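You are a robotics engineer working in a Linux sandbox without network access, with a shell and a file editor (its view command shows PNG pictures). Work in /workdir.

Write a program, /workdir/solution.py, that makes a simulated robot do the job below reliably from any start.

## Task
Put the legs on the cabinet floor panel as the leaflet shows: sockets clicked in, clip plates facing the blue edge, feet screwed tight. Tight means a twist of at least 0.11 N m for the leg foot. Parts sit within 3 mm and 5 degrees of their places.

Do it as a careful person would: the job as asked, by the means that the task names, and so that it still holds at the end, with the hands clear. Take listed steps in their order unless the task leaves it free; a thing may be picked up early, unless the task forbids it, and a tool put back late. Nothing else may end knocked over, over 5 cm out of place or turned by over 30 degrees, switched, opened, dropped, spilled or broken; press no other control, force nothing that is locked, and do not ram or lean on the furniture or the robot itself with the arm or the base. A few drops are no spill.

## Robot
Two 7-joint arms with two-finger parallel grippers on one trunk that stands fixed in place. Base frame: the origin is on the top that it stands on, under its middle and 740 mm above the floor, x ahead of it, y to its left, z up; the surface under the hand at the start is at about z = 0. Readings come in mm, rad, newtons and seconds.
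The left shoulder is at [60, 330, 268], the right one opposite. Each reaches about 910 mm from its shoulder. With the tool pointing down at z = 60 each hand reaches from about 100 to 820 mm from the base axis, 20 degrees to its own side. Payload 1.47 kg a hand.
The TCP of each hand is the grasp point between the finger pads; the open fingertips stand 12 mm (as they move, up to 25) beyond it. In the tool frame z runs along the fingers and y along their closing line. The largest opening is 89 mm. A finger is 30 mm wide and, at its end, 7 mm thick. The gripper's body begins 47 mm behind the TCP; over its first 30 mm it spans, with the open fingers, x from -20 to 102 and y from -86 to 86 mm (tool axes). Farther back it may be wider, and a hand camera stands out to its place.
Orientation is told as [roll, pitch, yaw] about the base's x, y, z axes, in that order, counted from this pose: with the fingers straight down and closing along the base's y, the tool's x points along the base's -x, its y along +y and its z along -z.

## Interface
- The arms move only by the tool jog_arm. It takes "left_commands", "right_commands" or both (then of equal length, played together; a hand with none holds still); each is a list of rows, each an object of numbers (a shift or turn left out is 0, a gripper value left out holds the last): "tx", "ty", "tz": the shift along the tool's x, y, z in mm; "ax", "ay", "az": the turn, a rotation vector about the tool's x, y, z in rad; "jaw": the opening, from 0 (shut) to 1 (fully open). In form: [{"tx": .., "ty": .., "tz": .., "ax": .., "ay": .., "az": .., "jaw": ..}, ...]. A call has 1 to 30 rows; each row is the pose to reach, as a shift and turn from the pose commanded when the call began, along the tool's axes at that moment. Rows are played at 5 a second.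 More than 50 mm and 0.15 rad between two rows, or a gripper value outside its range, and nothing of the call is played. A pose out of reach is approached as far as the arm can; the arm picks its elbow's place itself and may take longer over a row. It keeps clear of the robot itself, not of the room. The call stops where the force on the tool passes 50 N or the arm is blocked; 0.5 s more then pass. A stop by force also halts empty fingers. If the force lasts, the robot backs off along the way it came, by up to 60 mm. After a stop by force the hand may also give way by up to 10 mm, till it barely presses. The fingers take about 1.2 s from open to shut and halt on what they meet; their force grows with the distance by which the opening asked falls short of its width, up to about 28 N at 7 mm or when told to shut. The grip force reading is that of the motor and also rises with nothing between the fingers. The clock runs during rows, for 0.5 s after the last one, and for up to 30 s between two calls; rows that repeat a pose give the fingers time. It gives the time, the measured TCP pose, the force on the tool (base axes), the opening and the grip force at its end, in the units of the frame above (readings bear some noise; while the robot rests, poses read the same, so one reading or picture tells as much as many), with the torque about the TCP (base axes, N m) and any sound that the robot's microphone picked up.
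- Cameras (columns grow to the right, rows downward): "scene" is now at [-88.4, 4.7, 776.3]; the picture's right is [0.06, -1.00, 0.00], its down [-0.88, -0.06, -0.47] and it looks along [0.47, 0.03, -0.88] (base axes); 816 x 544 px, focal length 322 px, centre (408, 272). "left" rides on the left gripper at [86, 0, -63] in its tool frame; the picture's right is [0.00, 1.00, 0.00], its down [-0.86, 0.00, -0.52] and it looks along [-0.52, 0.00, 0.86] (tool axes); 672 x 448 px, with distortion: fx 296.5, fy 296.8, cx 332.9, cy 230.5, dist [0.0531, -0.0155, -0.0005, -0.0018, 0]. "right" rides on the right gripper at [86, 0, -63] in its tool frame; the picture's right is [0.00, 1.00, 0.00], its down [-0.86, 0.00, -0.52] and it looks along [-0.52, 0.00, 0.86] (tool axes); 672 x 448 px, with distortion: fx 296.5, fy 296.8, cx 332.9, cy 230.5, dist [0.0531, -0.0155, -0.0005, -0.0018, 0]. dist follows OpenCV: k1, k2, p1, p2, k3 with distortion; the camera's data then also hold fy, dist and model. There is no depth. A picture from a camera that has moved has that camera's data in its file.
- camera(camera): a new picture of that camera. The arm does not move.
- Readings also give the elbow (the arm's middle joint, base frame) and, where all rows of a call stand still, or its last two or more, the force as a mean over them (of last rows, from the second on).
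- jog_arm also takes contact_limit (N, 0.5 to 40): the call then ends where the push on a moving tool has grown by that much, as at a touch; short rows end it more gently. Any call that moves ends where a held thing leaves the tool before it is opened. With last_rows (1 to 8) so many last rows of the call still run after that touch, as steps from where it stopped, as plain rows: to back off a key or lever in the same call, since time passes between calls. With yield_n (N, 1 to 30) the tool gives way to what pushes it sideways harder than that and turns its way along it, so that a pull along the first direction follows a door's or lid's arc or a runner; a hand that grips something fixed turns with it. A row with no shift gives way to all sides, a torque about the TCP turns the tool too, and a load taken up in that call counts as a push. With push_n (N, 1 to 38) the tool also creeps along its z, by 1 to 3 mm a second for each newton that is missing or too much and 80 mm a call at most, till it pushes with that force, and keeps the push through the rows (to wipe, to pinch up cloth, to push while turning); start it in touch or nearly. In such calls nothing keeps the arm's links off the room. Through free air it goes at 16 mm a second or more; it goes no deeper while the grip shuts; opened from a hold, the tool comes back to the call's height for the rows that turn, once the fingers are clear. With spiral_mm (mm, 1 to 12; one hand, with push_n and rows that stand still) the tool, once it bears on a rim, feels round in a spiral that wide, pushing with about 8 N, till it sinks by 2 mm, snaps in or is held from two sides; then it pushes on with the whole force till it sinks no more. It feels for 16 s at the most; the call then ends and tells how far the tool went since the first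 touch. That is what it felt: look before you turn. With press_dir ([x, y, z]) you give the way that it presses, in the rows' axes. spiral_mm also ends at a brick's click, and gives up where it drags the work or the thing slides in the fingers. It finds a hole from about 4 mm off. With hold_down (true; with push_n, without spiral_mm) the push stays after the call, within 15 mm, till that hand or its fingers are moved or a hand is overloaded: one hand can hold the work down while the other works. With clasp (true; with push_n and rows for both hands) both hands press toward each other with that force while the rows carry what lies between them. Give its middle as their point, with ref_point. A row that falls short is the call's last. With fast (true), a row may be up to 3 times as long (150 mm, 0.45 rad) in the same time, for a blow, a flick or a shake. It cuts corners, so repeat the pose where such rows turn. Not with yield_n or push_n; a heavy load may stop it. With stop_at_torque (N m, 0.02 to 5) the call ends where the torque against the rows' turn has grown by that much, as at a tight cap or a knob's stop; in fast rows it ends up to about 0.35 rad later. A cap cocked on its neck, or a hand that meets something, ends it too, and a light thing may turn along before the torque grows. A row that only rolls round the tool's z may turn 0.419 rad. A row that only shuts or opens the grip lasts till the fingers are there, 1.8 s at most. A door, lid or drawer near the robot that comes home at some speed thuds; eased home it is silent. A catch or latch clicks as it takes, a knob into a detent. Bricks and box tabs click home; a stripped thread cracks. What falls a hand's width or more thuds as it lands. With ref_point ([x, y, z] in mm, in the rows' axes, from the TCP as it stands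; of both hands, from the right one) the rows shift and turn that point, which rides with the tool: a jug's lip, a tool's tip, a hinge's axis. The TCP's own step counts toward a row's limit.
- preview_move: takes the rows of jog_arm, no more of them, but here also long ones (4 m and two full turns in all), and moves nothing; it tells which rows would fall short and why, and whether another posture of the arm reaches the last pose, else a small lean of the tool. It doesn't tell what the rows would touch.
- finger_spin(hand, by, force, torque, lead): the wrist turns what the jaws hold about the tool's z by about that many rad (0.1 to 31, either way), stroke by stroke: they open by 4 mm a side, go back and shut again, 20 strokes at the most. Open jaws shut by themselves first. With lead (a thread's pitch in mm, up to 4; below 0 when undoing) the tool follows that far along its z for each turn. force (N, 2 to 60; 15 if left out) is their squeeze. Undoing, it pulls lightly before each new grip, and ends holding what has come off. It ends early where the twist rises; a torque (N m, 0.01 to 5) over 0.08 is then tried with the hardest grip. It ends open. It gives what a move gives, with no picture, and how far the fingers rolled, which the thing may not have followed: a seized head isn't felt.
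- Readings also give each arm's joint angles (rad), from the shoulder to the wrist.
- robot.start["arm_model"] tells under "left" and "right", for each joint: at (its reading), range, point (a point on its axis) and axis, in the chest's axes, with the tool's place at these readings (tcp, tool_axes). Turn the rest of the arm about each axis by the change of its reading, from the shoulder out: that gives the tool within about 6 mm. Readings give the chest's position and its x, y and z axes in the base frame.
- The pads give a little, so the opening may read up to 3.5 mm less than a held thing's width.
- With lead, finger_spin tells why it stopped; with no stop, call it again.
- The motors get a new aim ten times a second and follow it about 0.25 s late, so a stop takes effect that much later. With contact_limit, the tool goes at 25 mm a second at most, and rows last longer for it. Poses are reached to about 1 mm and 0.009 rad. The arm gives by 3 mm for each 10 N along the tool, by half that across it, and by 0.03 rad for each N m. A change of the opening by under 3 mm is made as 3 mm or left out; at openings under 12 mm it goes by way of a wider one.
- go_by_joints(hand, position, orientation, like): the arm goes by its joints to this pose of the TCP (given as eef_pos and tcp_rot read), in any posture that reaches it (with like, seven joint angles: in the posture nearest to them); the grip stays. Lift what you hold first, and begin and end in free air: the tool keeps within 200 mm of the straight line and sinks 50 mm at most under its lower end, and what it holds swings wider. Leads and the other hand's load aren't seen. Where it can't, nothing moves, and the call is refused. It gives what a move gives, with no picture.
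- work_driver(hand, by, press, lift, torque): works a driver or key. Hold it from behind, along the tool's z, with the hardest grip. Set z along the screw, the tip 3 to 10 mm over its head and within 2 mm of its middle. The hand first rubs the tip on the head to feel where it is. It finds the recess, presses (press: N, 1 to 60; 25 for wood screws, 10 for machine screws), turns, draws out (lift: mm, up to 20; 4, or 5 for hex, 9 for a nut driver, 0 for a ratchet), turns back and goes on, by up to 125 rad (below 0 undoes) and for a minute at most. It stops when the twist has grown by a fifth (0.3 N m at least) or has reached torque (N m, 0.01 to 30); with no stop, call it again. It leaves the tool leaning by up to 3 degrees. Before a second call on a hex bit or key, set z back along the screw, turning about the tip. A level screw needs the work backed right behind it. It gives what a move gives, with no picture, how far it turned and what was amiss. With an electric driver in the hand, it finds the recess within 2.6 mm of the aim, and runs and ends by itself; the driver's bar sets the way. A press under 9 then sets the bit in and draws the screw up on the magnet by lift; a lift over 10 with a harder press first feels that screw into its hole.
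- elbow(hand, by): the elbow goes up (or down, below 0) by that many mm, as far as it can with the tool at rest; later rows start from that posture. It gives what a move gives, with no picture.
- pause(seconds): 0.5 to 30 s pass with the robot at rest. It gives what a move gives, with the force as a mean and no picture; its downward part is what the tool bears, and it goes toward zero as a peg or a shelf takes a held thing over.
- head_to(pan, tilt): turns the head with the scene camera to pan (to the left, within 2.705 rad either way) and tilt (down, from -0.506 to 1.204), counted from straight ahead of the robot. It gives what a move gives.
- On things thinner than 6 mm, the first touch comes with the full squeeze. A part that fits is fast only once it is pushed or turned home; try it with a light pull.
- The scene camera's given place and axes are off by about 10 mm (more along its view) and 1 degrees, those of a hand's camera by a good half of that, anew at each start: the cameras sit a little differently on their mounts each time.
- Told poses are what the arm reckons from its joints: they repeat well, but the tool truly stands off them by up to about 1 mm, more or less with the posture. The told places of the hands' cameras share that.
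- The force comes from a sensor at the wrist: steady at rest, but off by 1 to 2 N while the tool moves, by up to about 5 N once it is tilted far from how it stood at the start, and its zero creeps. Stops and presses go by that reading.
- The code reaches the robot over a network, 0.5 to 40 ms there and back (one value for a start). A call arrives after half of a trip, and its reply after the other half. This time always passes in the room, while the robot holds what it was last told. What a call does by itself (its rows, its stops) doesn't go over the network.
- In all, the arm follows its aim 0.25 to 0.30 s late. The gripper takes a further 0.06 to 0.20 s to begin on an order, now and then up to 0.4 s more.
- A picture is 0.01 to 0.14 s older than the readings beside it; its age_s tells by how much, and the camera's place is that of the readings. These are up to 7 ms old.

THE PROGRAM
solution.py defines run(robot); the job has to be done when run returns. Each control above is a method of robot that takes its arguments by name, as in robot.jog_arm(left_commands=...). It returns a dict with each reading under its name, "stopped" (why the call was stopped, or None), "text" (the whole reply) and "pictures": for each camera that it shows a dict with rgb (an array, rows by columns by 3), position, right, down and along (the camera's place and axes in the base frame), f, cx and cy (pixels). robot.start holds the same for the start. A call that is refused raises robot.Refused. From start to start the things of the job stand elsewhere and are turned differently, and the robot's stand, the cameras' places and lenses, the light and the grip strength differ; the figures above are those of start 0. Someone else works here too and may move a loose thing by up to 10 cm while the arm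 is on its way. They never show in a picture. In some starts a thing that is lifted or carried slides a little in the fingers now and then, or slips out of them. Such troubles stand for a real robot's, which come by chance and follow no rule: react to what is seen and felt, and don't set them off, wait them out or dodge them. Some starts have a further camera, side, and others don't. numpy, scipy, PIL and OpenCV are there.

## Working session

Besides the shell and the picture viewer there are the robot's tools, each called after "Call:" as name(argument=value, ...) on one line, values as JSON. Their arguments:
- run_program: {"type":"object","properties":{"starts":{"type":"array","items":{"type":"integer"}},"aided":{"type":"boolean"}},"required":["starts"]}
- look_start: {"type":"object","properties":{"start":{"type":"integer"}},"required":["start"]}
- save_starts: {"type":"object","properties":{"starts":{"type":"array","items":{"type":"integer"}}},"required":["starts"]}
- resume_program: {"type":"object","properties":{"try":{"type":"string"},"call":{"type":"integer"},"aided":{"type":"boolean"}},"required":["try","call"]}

Start 0 reads:
t: 0.0
left_eef_pos: [415.5, 203.9, 286.5]
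left_tcp_rot: [0.0, 0.0, 0.0]
left_contact_force: [0.0, 0.0, 0.0]
left_ft_torque: [0.0, 0.0, 0.0]
left_opening: 88.8
left_grasp_force: 0.1
left_joint angles: [0.665, -0.358, -0.279, 2.215, -0.101, 1.274, -2.709]
left_elbow: [25.9, 374.9, 559.8]
right_eef_pos: [364.6, -142.9, 335.8]
right_tcp_rot: [0.0, 0.0, 0.0]
right_contact_force: [0.0, 0.0, 0.0]
right_ft_torque: [0.0, 0.0, 0.0]
right_opening: 88.8
right_grasp_force: 0.0
right_joint angles: [1.054, -0.452, -0.394, 2.129, -0.169, 1.436, -2.423]
right_elbow: [36.0, -412.9, 553.0]
chest position: [0.1, -0.0, 268.1]
chest axes: [[1.0, 0.0, 0.0], [0.0, 1.0, 0.0], [0.0, 0.0, 1.0]]
head pan, tilt: [0.065, 1.077]
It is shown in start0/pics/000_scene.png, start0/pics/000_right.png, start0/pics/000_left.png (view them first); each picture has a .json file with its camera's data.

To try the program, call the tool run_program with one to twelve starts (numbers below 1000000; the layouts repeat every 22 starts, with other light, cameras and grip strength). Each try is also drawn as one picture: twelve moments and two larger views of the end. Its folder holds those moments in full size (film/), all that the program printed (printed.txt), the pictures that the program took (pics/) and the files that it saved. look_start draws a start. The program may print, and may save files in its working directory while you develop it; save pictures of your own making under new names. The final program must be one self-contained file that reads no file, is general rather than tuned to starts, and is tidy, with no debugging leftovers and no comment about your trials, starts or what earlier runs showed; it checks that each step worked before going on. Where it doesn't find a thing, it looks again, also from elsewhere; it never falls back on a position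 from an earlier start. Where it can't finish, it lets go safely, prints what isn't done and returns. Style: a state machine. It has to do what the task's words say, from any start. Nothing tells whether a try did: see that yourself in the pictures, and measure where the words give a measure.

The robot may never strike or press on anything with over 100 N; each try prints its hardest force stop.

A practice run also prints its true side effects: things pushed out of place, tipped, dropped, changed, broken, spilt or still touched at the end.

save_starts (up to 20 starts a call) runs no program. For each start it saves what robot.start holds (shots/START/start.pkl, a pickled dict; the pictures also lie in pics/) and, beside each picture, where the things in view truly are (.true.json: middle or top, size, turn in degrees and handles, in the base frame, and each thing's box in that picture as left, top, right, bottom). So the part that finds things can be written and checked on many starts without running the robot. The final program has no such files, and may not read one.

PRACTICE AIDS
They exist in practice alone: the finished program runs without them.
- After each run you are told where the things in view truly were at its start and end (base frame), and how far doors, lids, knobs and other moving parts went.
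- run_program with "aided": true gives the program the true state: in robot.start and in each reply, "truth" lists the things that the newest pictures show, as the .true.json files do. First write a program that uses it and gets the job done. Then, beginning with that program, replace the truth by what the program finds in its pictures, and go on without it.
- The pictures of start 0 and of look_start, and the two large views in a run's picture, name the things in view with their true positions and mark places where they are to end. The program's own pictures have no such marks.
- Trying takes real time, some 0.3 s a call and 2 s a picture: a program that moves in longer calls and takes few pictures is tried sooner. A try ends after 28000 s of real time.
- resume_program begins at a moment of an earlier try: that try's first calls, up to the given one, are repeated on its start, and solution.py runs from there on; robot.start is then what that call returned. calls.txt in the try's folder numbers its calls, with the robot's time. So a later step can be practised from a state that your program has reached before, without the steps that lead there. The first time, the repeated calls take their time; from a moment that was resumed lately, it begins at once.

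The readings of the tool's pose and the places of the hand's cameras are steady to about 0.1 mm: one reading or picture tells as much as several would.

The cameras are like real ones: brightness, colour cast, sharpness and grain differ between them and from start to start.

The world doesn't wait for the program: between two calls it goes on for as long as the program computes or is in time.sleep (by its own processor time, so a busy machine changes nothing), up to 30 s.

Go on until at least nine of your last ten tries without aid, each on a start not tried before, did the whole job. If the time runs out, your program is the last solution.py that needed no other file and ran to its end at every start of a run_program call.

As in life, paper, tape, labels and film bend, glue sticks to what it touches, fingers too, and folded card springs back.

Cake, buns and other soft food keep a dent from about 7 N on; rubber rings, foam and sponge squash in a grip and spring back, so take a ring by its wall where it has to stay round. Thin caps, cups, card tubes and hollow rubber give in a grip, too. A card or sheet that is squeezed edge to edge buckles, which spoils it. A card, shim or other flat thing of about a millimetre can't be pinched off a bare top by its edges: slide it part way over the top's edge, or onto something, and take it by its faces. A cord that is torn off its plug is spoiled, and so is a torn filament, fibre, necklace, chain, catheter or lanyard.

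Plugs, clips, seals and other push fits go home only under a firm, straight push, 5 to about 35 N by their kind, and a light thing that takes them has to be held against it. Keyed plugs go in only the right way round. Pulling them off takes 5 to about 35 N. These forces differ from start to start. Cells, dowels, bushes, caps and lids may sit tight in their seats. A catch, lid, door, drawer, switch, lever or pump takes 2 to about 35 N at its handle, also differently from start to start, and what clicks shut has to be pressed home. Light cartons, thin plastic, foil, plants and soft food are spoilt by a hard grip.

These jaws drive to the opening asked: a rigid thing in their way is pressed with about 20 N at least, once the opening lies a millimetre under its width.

```bash
cd /workdir; ls -laR . | head -50; cat start0/pics/*.json; nproc; free -g; python3 -c "import cv2, scipy, numpy; print(cv2.__version__, scipy.__version__, numpy.__version__)"
```

```text
.:
total 16
drwxr-xr-x  4 agent agent 4096 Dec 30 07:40 .
drwxr-xr-x 22 root  root  4096 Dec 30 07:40 ..
drwxr-xr-x  2 agent agent 4096 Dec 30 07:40 pics
drwxr-xr-x  3 agent agent 4096 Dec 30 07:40 start0

./pics:
total 8
drwxr-xr-x 2 agent agent 4096 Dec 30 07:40 .
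drwxr-xr-x 4 agent agent 4096 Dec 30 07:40 ..

./start0:
total 12
drwxr-xr-x 3 agent agent 4096 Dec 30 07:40 .
drwxr-xr-x 4 agent agent 4096 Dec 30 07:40 ..
drwxr-xr-x 2 agent agent 4096 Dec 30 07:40 pics

./start0/pics:
total 1400
drwxr-xr-x 2 agent agent   4096 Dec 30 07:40 .
drwxr-xr-x 3 agent agent   4096 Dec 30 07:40 ..
-rw-r--r-- 1 agent agent    273 Jan  1  1970 000_left.json
-rw-r--r-- 1 agent agent 458359 Jan  1  1970 000_left.png
-rw-r--r-- 1 agent agent    274 Jan  1  1970 000_right.json
-rw-r--r-- 1 agent agent 406213 Jan  1  1970 000_right.png
-rw-r--r-- 1 agent agent    192 Jan  1  1970 000_scene.json
-rw-r--r-- 1 agent agent 544028 Jan  1  1970 000_scene.png
{"position": [329.5, 203.7, 349.7], "right": [0.0009, 1.0, -0.0005], "down": [0.8556, -0.0005, 0.5176], "along": [0.5176, -0.0008, -0.8556], "f": 296.5, "cx": 332.9, "cy": 230.5, "fy": 296.8, "dist": [0.0531, -0.0155, -0.0005, -0.0018, 0], "model": "radial", "age_s": 0.02}{"position": [278.2, -143.2, 398.9], "right": [0.001, 1.0, -0.0006], "down": [0.8559, -0.0006, 0.5172], "along": [0.5172, -0.0011, -0.8559], "f": 296.5, "cx": 332.9, "cy": 230.5, "fy": 296.8, "dist": [0.0531, -0.0155, -0.0005, -0.0018, 0], "model": "radial", "age_s": 0.034}{"position": [-88.4, 4.7, 776.3], "right": [0.0644, -0.9979, 0.0], "down": [-0.879, -0.0567, -0.4734], "along": [0.4725, 0.0305, -0.8808], "f": 321.6, "cx": 408.0, "cy": 272.0, "age_s": 0.048}2
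               total        used        free      shared  buff/cache   available
Mem:               3           0           3           0           0           3
Swap:              0           0           0
4.12.0 1.16.1 2.3.5
```

View /workdir/start0/pics/000_scene.png

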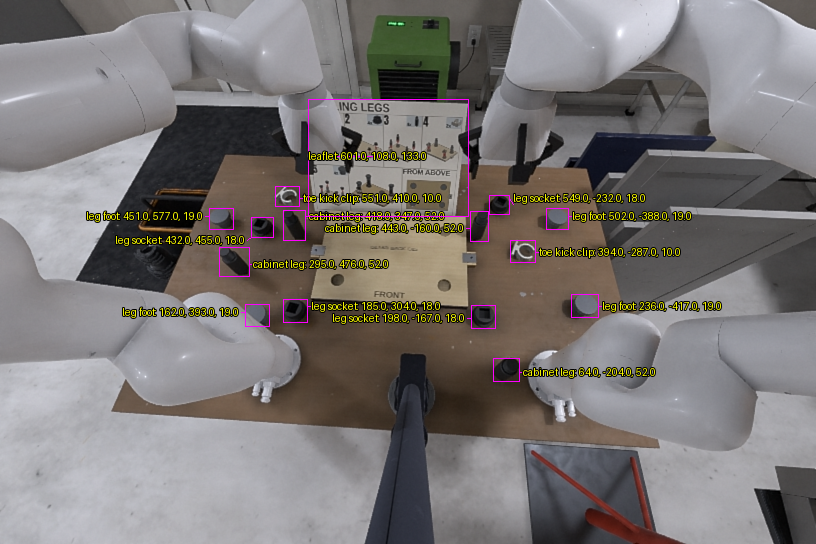

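View /workdir/start0/pics/000_right.png

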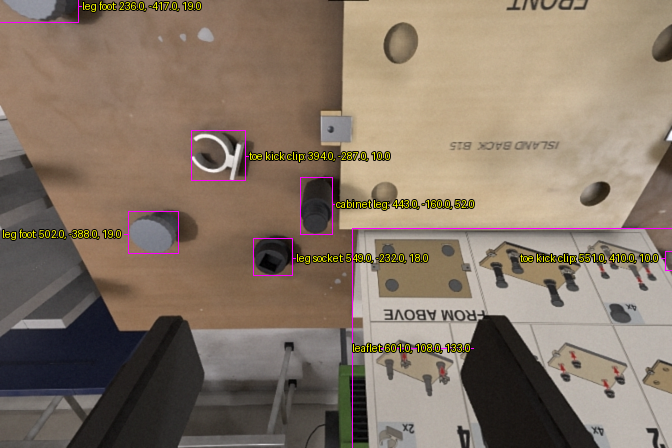

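View /workdir/start0/pics/000_left.png

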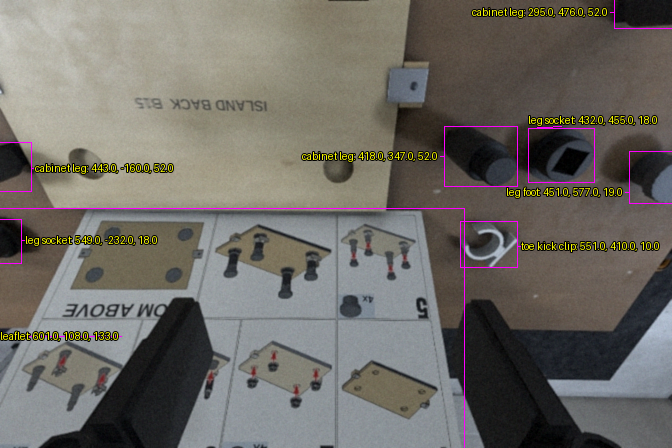

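Call:
save_starts(starts=[0,1,2,3,4,5,6,7,8,9,10,11,12,13,14,15,16,17,18,19])

```text
shots/0: start.pkl, pics/000_scene.true.json, pics/000_right.true.json, pics/000_left.true.json
shots/1: start.pkl, pics/000_scene.true.json, pics/000_right.true.json, pics/000_left.true.json, pics/000_side.true.json
shots/2: start.pkl, pics/000_scene.true.json, pics/000_right.true.json, pics/000_left.true.json
shots/3: start.pkl, pics/000_scene.true.json, pics/000_right.true.json, pics/000_left.true.json
shots/4: start.pkl, pics/000_scene.true.json, pics/000_right.true.json, pics/000_left.true.json
shots/5: start.pkl, pics/000_scene.true.json, pics/000_right.true.json, pics/000_left.true.json
shots/6: start.pkl, pics/000_scene.true.json, pics/000_right.true.json, pics/000_left.true.json
shots/7: start.pkl, pics/000_scene.true.json, pics/000_right.true.json, pics/000_left.true.json
shots/8: start.pkl, pics/000_scene.true.json, pics/000_right.true.json, pics/000_left.true.json
shots/9: start.pkl, pics/000_scene.true.json, pics/000_right.true.json, pics/000_left.true.json
shots/10: start.pkl, pics/000_scene.true.json, pics/000_right.true.json, pics/000_left.true.json
shots/11: start.pkl, pics/000_scene.true.json, pics/000_right.true.json, pics/000_left.true.json
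shots/12: start.pkl, pics/000_scene.true.json, pics/000_right.true.json, pics/000_left.true.json, pics/000_side.true.json
shots/13: start.pkl, pics/000_scene.true.json, pics/000_right.true.json, pics/000_left.true.json
shots/14: start.pkl, pics/000_scene.true.json, pics/000_right.true.json, pics/000_left.true.json
shots/15: start.pkl, pics/000_scene.true.json, pics/000_right.true.json, pics/000_left.true.json
shots/16: start.pkl, pics/000_scene.true.json, pics/000_right.true.json, pics/000_left.true.json
shots/17: start.pkl, pics/000_scene.true.json, pics/000_right.true.json, pics/000_left.true.json
shots/18: start.pkl, pics/000_scene.true.json, pics/000_right.true.json, pics/000_left.true.json
shots/19: start.pkl, pics/000_scene.true.json, pics/000_right.true.json, pics/000_left.true.json
```

Call:
look_start(start=1)

```text
t: 0.0
left_eef_pos: [379.6, 96.2, 312.2]
left_tcp_rot: [0.0, 0.0, 0.0]
left_contact_force: [0.0, 0.0, 0.0]
left_ft_torque: [0.0, 0.0, 0.0]
left_opening: 88.8
left_grasp_force: 0.0
left_joint angles: [0.763, -0.284, -0.113, 2.089, -0.033, 1.335, -2.48]
left_elbow: [41.0, 356.1, 563.9]
right_eef_pos: [381.8, -261.4, 350.6]
right_tcp_rot: [0.0, 0.0, 0.0]
right_contact_force: [0.0, 0.0, 0.0]
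right_ft_torque: [0.0, 0.0, 0.0]
right_opening: 88.8
right_grasp_force: 0.0
right_joint angles: [1.297, -0.761, -0.707, 2.131, -0.466, 1.63, -2.428]
right_elbow: [45.9, -505.9, 508.0]
chest position: [-0.1, 0.2, 268.2]
chest axes: [[1.0, 0.0, 0.0], [0.0, 1.0, 0.0], [0.0, 0.0, 1.0]]
pictures: runs/002_start1/pics/000_scene.png, runs/002_start1/pics/000_right.png, runs/002_start1/pics/000_left.png, runs/002_start1/pics/000_side.png
```

```bash
cd /workdir; ls -R shots/0 shots/1; cat shots/0/pics/000_scene.true.json; echo; python3 -c "
import pickle
s=pickle.load(open('shots/0/start.pkl','rb'))
for k,v in s.items():
    if k=='pictures':
        for c,p in v.items(): print(c,{a:(b if a!='rgb' else b.shape) for a,b in p.items()})
    else: print(k,repr(v))
"
```

```text
shots/0:
pics
start.pkl

shots/0/pics:
000_left.json
000_left.png
000_left.true.json
000_right.json
000_right.png
000_right.true.json
000_scene.json
000_scene.png
000_scene.true.json

shots/1:
pics
start.pkl

shots/1/pics:
000_left.json
000_left.png
000_left.true.json
000_right.json
000_right.png
000_right.true.json
000_scene.json
000_scene.png
000_scene.true.json
000_side.json
000_side.png
000_side.true.json
{"time_s": 0.0, "things": [{"name": "cabinet leg", "centre": [295.0, 476.0, 52.0], "size": [38.0, 38.0, 104.0], "yaw": -79.0, "tilt": 0, "foot_top_z": [0.0, 105.0], "box": [219, 247, 249, 276]}, {"name": "toe kick clip", "centre": [551.0, 410.0, 10.0], "size": [50.0, 55.0, 20.0], "yaw": 154.0, "tilt": 0, "foot_top_z": [0.0, 20.0], "box": [275, 186, 299, 206]}, {"name": "cabinet leg", "centre": [443.0, -160.0, 52.0], "size": [38.0, 38.0, 104.0], "yaw": -157.0, "tilt": 0, "foot_top_z": [0.0, 105.0], "box": [470, 211, 488, 241]}, {"name": "toe kick clip", "centre": [394.0, -287.0, 10.0], "size": [50.0, 55.0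, 20.0], "yaw": 160.0, "tilt": 0, "foot_top_z": [0.0, 20.0], "box": [510, 240, 535, 262]}, {"name": "cabinet leg", "centre": [418.0, 347.0, 52.0], "size": [38.0, 38.0, 104.0], "yaw": 95.0, "tilt": 0, "foot_top_z": [0.0, 105.0], "box": [283, 210, 305, 240]}, {"name": "cabinet leg", "centre": [64.0, -204.0, 52.0], "size": [38.0, 38.0, 104.0], "yaw": 142.0, "tilt": 0, "foot_top_z": [0.0, 105.0], "box": [493, 358, 519, 381]}, {"name": "leg socket", "centre": [432.0, 455.0, 18.0], "size": [58.0, 58.0, 35.0], "yaw": 167.0, "tilt": 0, "foot_top_z": [0.0, 35.0], "box": [251, 217, 273, 237]}, {"name": "leg foot", "centre": [162.0, 393.0, 19.0], "size": [54.0, 54.0, 38.0], "yaw": 163.0, "tilt": 0, "foot_top_z": [0.0, 38.0], "box": [245, 304, 269, 326]}, {"name": "leg socket", "centre": [198.0, -167.0, 18.0], "size": [58.0, 58.0, 35.0], "yaw": -1.0, "tilt": 0, "foot_top_z": [0.0, 35.0], "box": [471, 305, 495, 328]}, {"name": "leg foot", "centre": [236.0, -417.0, 19.0], "size": [54.0, 54.0, 38.0], "yaw": -14.0, "tilt": 0, "foot_top_z": [0.0, 38.0], "box": [571, 294, 598, 317]}, {"name": "leg socket", "centre": [185.0, 304.0, 18.0], "size": [58.0, 58.0, 35.0], "yaw": 169.0, "tilt": 0, "foot_top_z": [0.0, 35.0], "box": [283, 299, 307, 322]}, {"name": "leg foot", "centre": [451.0, 577.0, 19.0], "size": [54.0, 54.0, 38.0], "yaw": -92.0, "tilt": 0, "foot_top_z": [0.0, 38.0], "box": [209, 208, 233, 229]}, {"name": "leg socket", "centre": [549.0, -232.0, 18.0], "size": [58.0, 58.0, 35.0], "yaw": 60.0, "tilt": 0, "foot_top_z": [0.0, 35.0], "box": [489, 195, 509, 214]}, {"name": "leg foot", "centre": [502.0, -388.0, 19.0], "size": [54.0, 54.0, 38.0], "yaw": -55.0, "tilt": 0, "foot_top_z": [0.0, 38.0], "box": [546, 208, 568, 229]}, {"name": "leaflet", "centre": [601.0, 108.0, 133.0], "size":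 [420.0, 193.0, 265.0], "yaw": -90.0, "tilt": 0, "foot_top_z": [0.0, 265.0], "box": [308, 99, 468, 216]}]}
stopped None
text 't: 0.0\nleft_eef_pos: [415.5, 203.9, 286.5]\nleft_tcp_rot: [0.0, 0.0, 0.0]\nleft_contact_force: [0.0, 0.0, 0.0]\nleft_ft_torque: [0.0, 0.0, 0.0]\nleft_opening: 88.8\nleft_grasp_force: 0.1\nleft_joint angles: [0.665, -0.358, -0.279, 2.215, -0.101, 1.274, -2.709]\nleft_elbow: [25.9, 374.9, 559.8]\nright_eef_pos: [364.6, -142.9, 335.8]\nright_tcp_rot: [0.0, 0.0, 0.0]\nright_contact_force: [0.0, 0.0, 0.0]\nright_ft_torque: [0.0, 0.0, 0.0]\nright_opening: 88.8\nright_grasp_force: 0.0\nright_joint angles: [1.054, -0.452, -0.394, 2.129, -0.169, 1.436, -2.423]\nright_elbow: [36.0, -412.9, 553.0]\nchest position: [0.1, -0.0, 268.1]\nchest axes: [[1.0, 0.0, 0.0], [0.0, 1.0, 0.0], [0.0, 0.0, 1.0]]\nhead pan, tilt: [0.065, 1.077]'
t 0.0
left_eef_pos [415.5, 203.9, 286.5]
left_tcp_rot [0.0, 0.0, 0.0]
left_contact_force [0.0, 0.0, 0.0]
left_ft_torque [0.0, 0.0, 0.0]
left_opening 88.8
left_grasp_force 0.1
left_joint angles [0.665, -0.358, -0.279, 2.215, -0.101, 1.274, -2.709]
left_elbow [25.9, 374.9, 559.8]
right_eef_pos [364.6, -142.9, 335.8]
right_tcp_rot [0.0, 0.0, 0.0]
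right_contact_force [0.0, 0.0, 0.0]
right_ft_torque [0.0, 0.0, 0.0]
right_opening 88.8
right_grasp_force 0.0
right_joint angles [1.054, -0.452, -0.394, 2.129, -0.169, 1.436, -2.423]
right_elbow [36.0, -412.9, 553.0]
chest position [0.1, -0.0, 268.1]
chest axes [[1.0, 0.0, 0.0], [0.0, 1.0, 0.0], [0.0, 0.0, 1.0]]
head pan, tilt [0.065, 1.077]
scene {'position': array([-88.4,   4.7, 776.3]), 'right': array([ 0.0644, -0.9979,  0.    ]), 'down': array([-0.879 , -0.0567, -0.4734]), 'along': array([ 0.4725,  0.0305, -0.8808]), 'f': 321.6, 'cx': 408.0, 'cy': 272.0, 'age_s': 0.048, 'rgb': (544, 816, 3)}
right {'position': array([ 278.2, -143.2,  398.9]), 'right': array([ 1.e-03,  1.e+00, -6.e-04]), 'down': array([ 8.559e-01, -6.000e-04,  5.172e-01]), 'along': array([ 0.5172, -0.0011, -0.8559]), 'f': 296.5, 'cx': 332.9, 'cy': 230.5, 'fy': 296.8, 'dist': array([ 0.0531, -0.0155, -0.0005, -0.0018,  0.    ]), 'model': 'radial', 'age_s': 0.034, 'rgb': (448, 672, 3)}
left {'position': array([329.5, 203.7, 349.7]), 'right': array([ 9.e-04,  1.e+00, -5.e-04]), 'down': array([ 8.556e-01, -5.000e-04,  5.176e-01]), 'along': array([ 5.176e-01, -8.000e-04, -8.556e-01]), 'f': 296.5, 'cx': 332.9, 'cy': 230.5, 'fy': 296.8, 'dist': array([ 0.0531, -0.0155, -0.0005, -0.0018,  0.    ]), 'model': 'radial', 'age_s': 0.02, 'rgb': (448, 672, 3)}
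arm_model {'left': {'at': [0.66567, -0.35727, -0.27943, 2.2143, -0.10105, 1.27339, -2.70858], 'range': [[-3.05433, 3.05433], [-2.02458, 2.05949], [-3.05433, 3.05433], [-0.05236, 3.15905], [-3.05433, 3.05433], [-1.65806, 3.10669], [-3.05433, 3.05433]], 'point': [[60.0, 330.0, 0.0], [60.0, 330.0, 0.0], [-20.6, 393.3, 274.5], [25.5, 375.5, 292.2], [346.6, 235.8, 265.5], [346.6, 235.8, 265.5], [415.6, 203.9, 168.5]], 'axis': [[0.0, 0.0, -1.0], [0.6175, 0.7866, 0.0], [0.2751, -0.216, -0.9368], [0.3904, 0.9156, -0.0964], [-0.8679, 0.401, 0.2932], [0.4194, 0.9078, 0.0], [0.0002, -0.0001, 1.0]], 'slides': [False, False, False, False, False, False, False], 'tcp': [415.5, 203.9, 18.7], 'tool_axes': [[-1.0, -0.0003, 0.0002], [-0.0003, 1.0, 0.0001], [-0.0002, 0.0001, -1.0]]}, 'right': {'at': [1.05383, -0.45239, -0.3941, 2.1286, -0.16982, 1.43693, -2.42252], 'range': [[-3.05433, 3.05433], [-2.02458, 2.05949], [-3.05433, 3.05433], [-0.05236, 3.15905], [-3.05433, 3.05433], [-1.65806, 3.10669], [-3.05433, 3.05433]], 'point': [[60.0, -330.0, 0.0], [60.0, -330.0, 0.0], [-3.3, -441.3, 263.6], [35.8, -413.4, 284.8], [307.5, -193.0, 314.7], [307.5, -193.0, 314.7], [364.7, -143.0, 217.6]], 'axis': [[0.0, 0.0, 1.0], [-0.8693, 0.4943, 0.0], [-0.216, -0.38, 0.8994], [-0.632, 0.7566, 0.1678], [0.7458, 0.6527, -0.1337], [-0.6586, 0.7525, 0.0003], [-0.0004, 0.0, -1.0]], 'slides': [False, False, False, False, False, False, False], 'tcp': [364.6, -143.0, 67.8], 'tool_axes': [[-1.0, 0.0001, 0.0004], [0.0001, 1.0, 0.0], [-0.0004, 0.0, -1.0]]}}
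```

View /workdir/runs/002_start1/pics/000_scene.png

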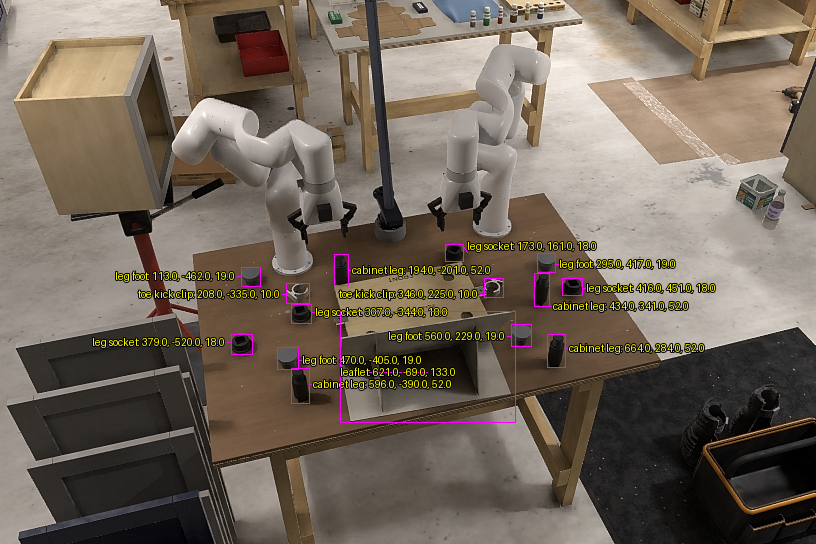

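View /workdir/runs/002_start1/pics/000_side.png

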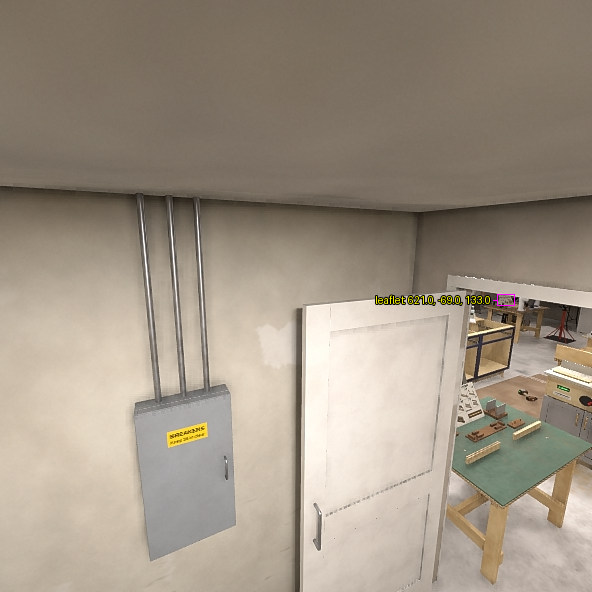

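```bash
cd /workdir; mkdir -p dev view; cat > dev/sheet.py <<'E'
import pickle, numpy as np, cv2, sys
for blk in range(5):
    ims=[]
    for i in range(blk*4,blk*4+4):
        s=pickle.load(open(f'shots/{i}/start.pkl','rb'))
        p=s['pictures']['scene']
        im=p['rgb'][:,:,::-1].copy()
        print(i,im.shape,np.round(p['position']),np.round(p['along'],2),p['f'],s.get('head pan, tilt'),list(s['pictures']), [ (s['pictures'][h]['rgb'].shape, s['pictures'][h]['f']) for h in ('left','right')], s['left_eef_pos'],s['right_eef_pos'],s['chest position'])
        im=cv2.resize(im,(816,544))
        cv2.putText(im,str(i),(10,30),0,1,(0,0,255),2)
        ims.append(im)
    cv2.imwrite(f'view/sheet{blk}.png',np.vstack([np.hstack(ims[:2]),np.hstack(ims[2:])]))
E
python3 dev/sheet.py
```

```text
0 (544, 816, 3) [-88.   5. 776.] [ 0.47  0.03 -0.88] 321.6 [0.065, 1.077] ['scene', 'right', 'left'] [((448, 672, 3), 296.5), ((448, 672, 3), 296.5)] [415.5, 203.9, 286.5] [364.6, -142.9, 335.8] [0.1, -0.0, 268.1]
1 (544, 816, 3) [1874. -450. 1547.] [-0.72  0.19 -0.67] 747.3 None ['scene', 'right', 'left', 'side'] [((448, 672, 3), 296.5), ((448, 672, 3), 296.5)] [379.6, 96.2, 312.2] [381.8, -261.4, 350.6] [-0.1, 0.2, 268.2]
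2 (544, 816, 3) [-90.   2. 775.] [ 0.45  0.01 -0.89] 409.6 [0.021, 1.101] ['scene', 'right', 'left'] [((448, 672, 3), 296.5), ((448, 672, 3), 296.5)] [425.2, 181.7, 297.5] [358.6, -157.7, 331.4] [0.1, 0.0, 268.1]
3 (544, 816, 3) [-86.   3. 778.] [ 0.5   0.02 -0.87] 415.6 [0.038, 1.047] ['scene', 'right', 'left'] [((448, 672, 3), 296.5), ((448, 672, 3), 296.5)] [457.1, 195.2, 303.8] [371.1, -125.1, 317.5] [-0.2, 0.2, 268.0]
4 (544, 816, 3) [-89.  -3. 776.] [ 0.47 -0.02 -0.88] 355.3 [-0.038, 1.082] ['scene', 'right', 'left'] [((448, 672, 3), 296.5), ((448, 672, 3), 296.5)] [462.0, -25.1, 307.3] [396.6, -527.4, 274.5] [-0.1, 0.1, 267.9]
5 (544, 816, 3) [-90.  13. 776.] [ 0.46  0.09 -0.88] 401.7 [0.188, 1.082] ['scene', 'right', 'left'] [((448, 672, 3), 296.5), ((448, 672, 3), 296.5)] [376.9, 106.7, 327.2] [394.0, -243.0, 329.2] [0.1, 0.2, 267.9]
6 (544, 816, 3) [-91.  -8. 774.] [ 0.45 -0.05 -0.89] 348.3 [-0.112, 1.101] ['scene', 'right', 'left'] [((448, 672, 3), 296.5), ((448, 672, 3), 296.5)] [497.8, -22.5, 280.0] [455.4, -450.7, 243.9] [0.1, -0.0, 268.1]
7 (544, 816, 3) [-90.  12. 775.] [ 0.45  0.08 -0.89] 331.6 [0.168, 1.093] ['scene', 'right', 'left'] [((448, 672, 3), 296.5), ((448, 672, 3), 296.5)] [354.4, 167.1, 330.8] [424.5, -184.5, 270.9] [0.0, 0.2, 267.9]
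8 (544, 816, 3) [-85.   3. 780.] [ 0.51  0.02 -0.86] 349.0 [0.045, 1.033] ['scene', 'right', 'left'] [((448, 672, 3), 296.5), ((448, 672, 3), 296.5)] [353.4, 168.6, 325.0] [436.5, -153.8, 256.6] [0.0, -0.1, 267.9]
9 (544, 816, 3) [-96.  -1. 770.] [ 0.39 -0.01 -0.92] 351.7 [-0.014, 1.169] ['scene', 'right', 'left'] [((448, 672, 3), 296.5), ((448, 672, 3), 296.5)] [423.5, 188.1, 246.8] [420.2, -194.0, 312.7] [-0.2, 0.1, 268.0]
10 (544, 816, 3) [-85.   7. 779.] [ 0.51  0.05 -0.86] 421.7 [0.098, 1.037] ['scene', 'right', 'left'] [((448, 672, 3), 296.5), ((448, 672, 3), 296.5)] [447.7, 118.5, 244.9] [428.9, -173.1, 246.5] [0.0, 0.1, 268.0]
11 (544, 816, 3) [-94.  16. 774.] [ 0.43  0.11 -0.9 ] 392.4 [0.244, 1.117] ['scene', 'right', 'left'] [((448, 672, 3), 296.5), ((448, 672, 3), 296.5)] [68.3, 730.6, 339.6] [388.7, 49.0, 336.4] [0.0, 0.1, 268.0]
12 (544, 816, 3) [-88.   7. 777.] [ 0.48  0.04 -0.88] 408.9 [0.091, 1.07] ['scene', 'right', 'left', 'side'] [((448, 672, 3), 296.5), ((448, 672, 3), 296.5)] [374.0, 115.0, 324.8] [440.5, -218.1, 341.0] [0.1, 0.2, 268.0]
13 (544, 816, 3) [-92. -22. 775.] [ 0.44 -0.14 -0.89] 363.0 [-0.307, 1.089] ['scene', 'right', 'left'] [((448, 672, 3), 296.5), ((448, 672, 3), 296.5)] [460.9, -39.9, 244.0] [407.2, -494.6, 314.8] [0.0, 0.0, 268.0]
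14 (544, 816, 3) [-92.  10. 773.] [ 0.43  0.06 -0.9 ] 327.4 [0.143, 1.121] ['scene', 'right', 'left'] [((448, 672, 3), 296.5), ((448, 672, 3), 296.5)] [139.2, 722.8, 351.7] [462.5, -15.5, 308.5] [-0.0, -0.0, 267.9]
15 (544, 816, 3) [-89.  -3. 775.] [ 0.46 -0.02 -0.89] 382.0 [-0.042, 1.089] ['scene', 'right', 'left'] [((448, 672, 3), 296.5), ((448, 672, 3), 296.5)] [462.8, 15.1, 268.1] [425.4, -358.9, 248.8] [0.1, 0.1, 268.0]
16 (544, 816, 3) [-87.  14. 760.] [ 0.43  0.08 -0.9 ] 323.4 [0.19, 1.119] ['scene', 'right', 'left'] [((448, 672, 3), 296.5), ((448, 672, 3), 296.5)] [409.8, 492.5, 261.2] [462.5, 25.1, 257.0] [0.0, -0.2, 268.0]
17 (544, 816, 3) [-88.   3. 777.] [ 0.48  0.02 -0.88] 358.1 [0.037, 1.07] ['scene', 'right', 'left'] [((448, 672, 3), 296.5), ((448, 672, 3), 296.5)] [438.2, 149.9, 249.7] [347.6, -180.0, 349.3] [-0.1, 0.1, 268.0]
18 (544, 816, 3) [-99.  13. 769.] [ 0.36  0.08 -0.93] 378.2 [0.215, 1.189] ['scene', 'right', 'left'] [((448, 672, 3), 296.5), ((448, 672, 3), 296.5)] [364.5, 143.6, 324.2] [420.7, -191.3, 267.1] [-0.1, -0.0, 267.8]
19 (544, 816, 3) [-91.  10. 775.] [ 0.45  0.06 -0.89] 350.1 [0.143, 1.1] ['scene', 'right', 'left'] [((448, 672, 3), 296.5), ((448, 672, 3), 296.5)] [442.0, 137.8, 248.8] [385.4, -256.4, 327.3] [-0.1, 0.0, 267.9]
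```

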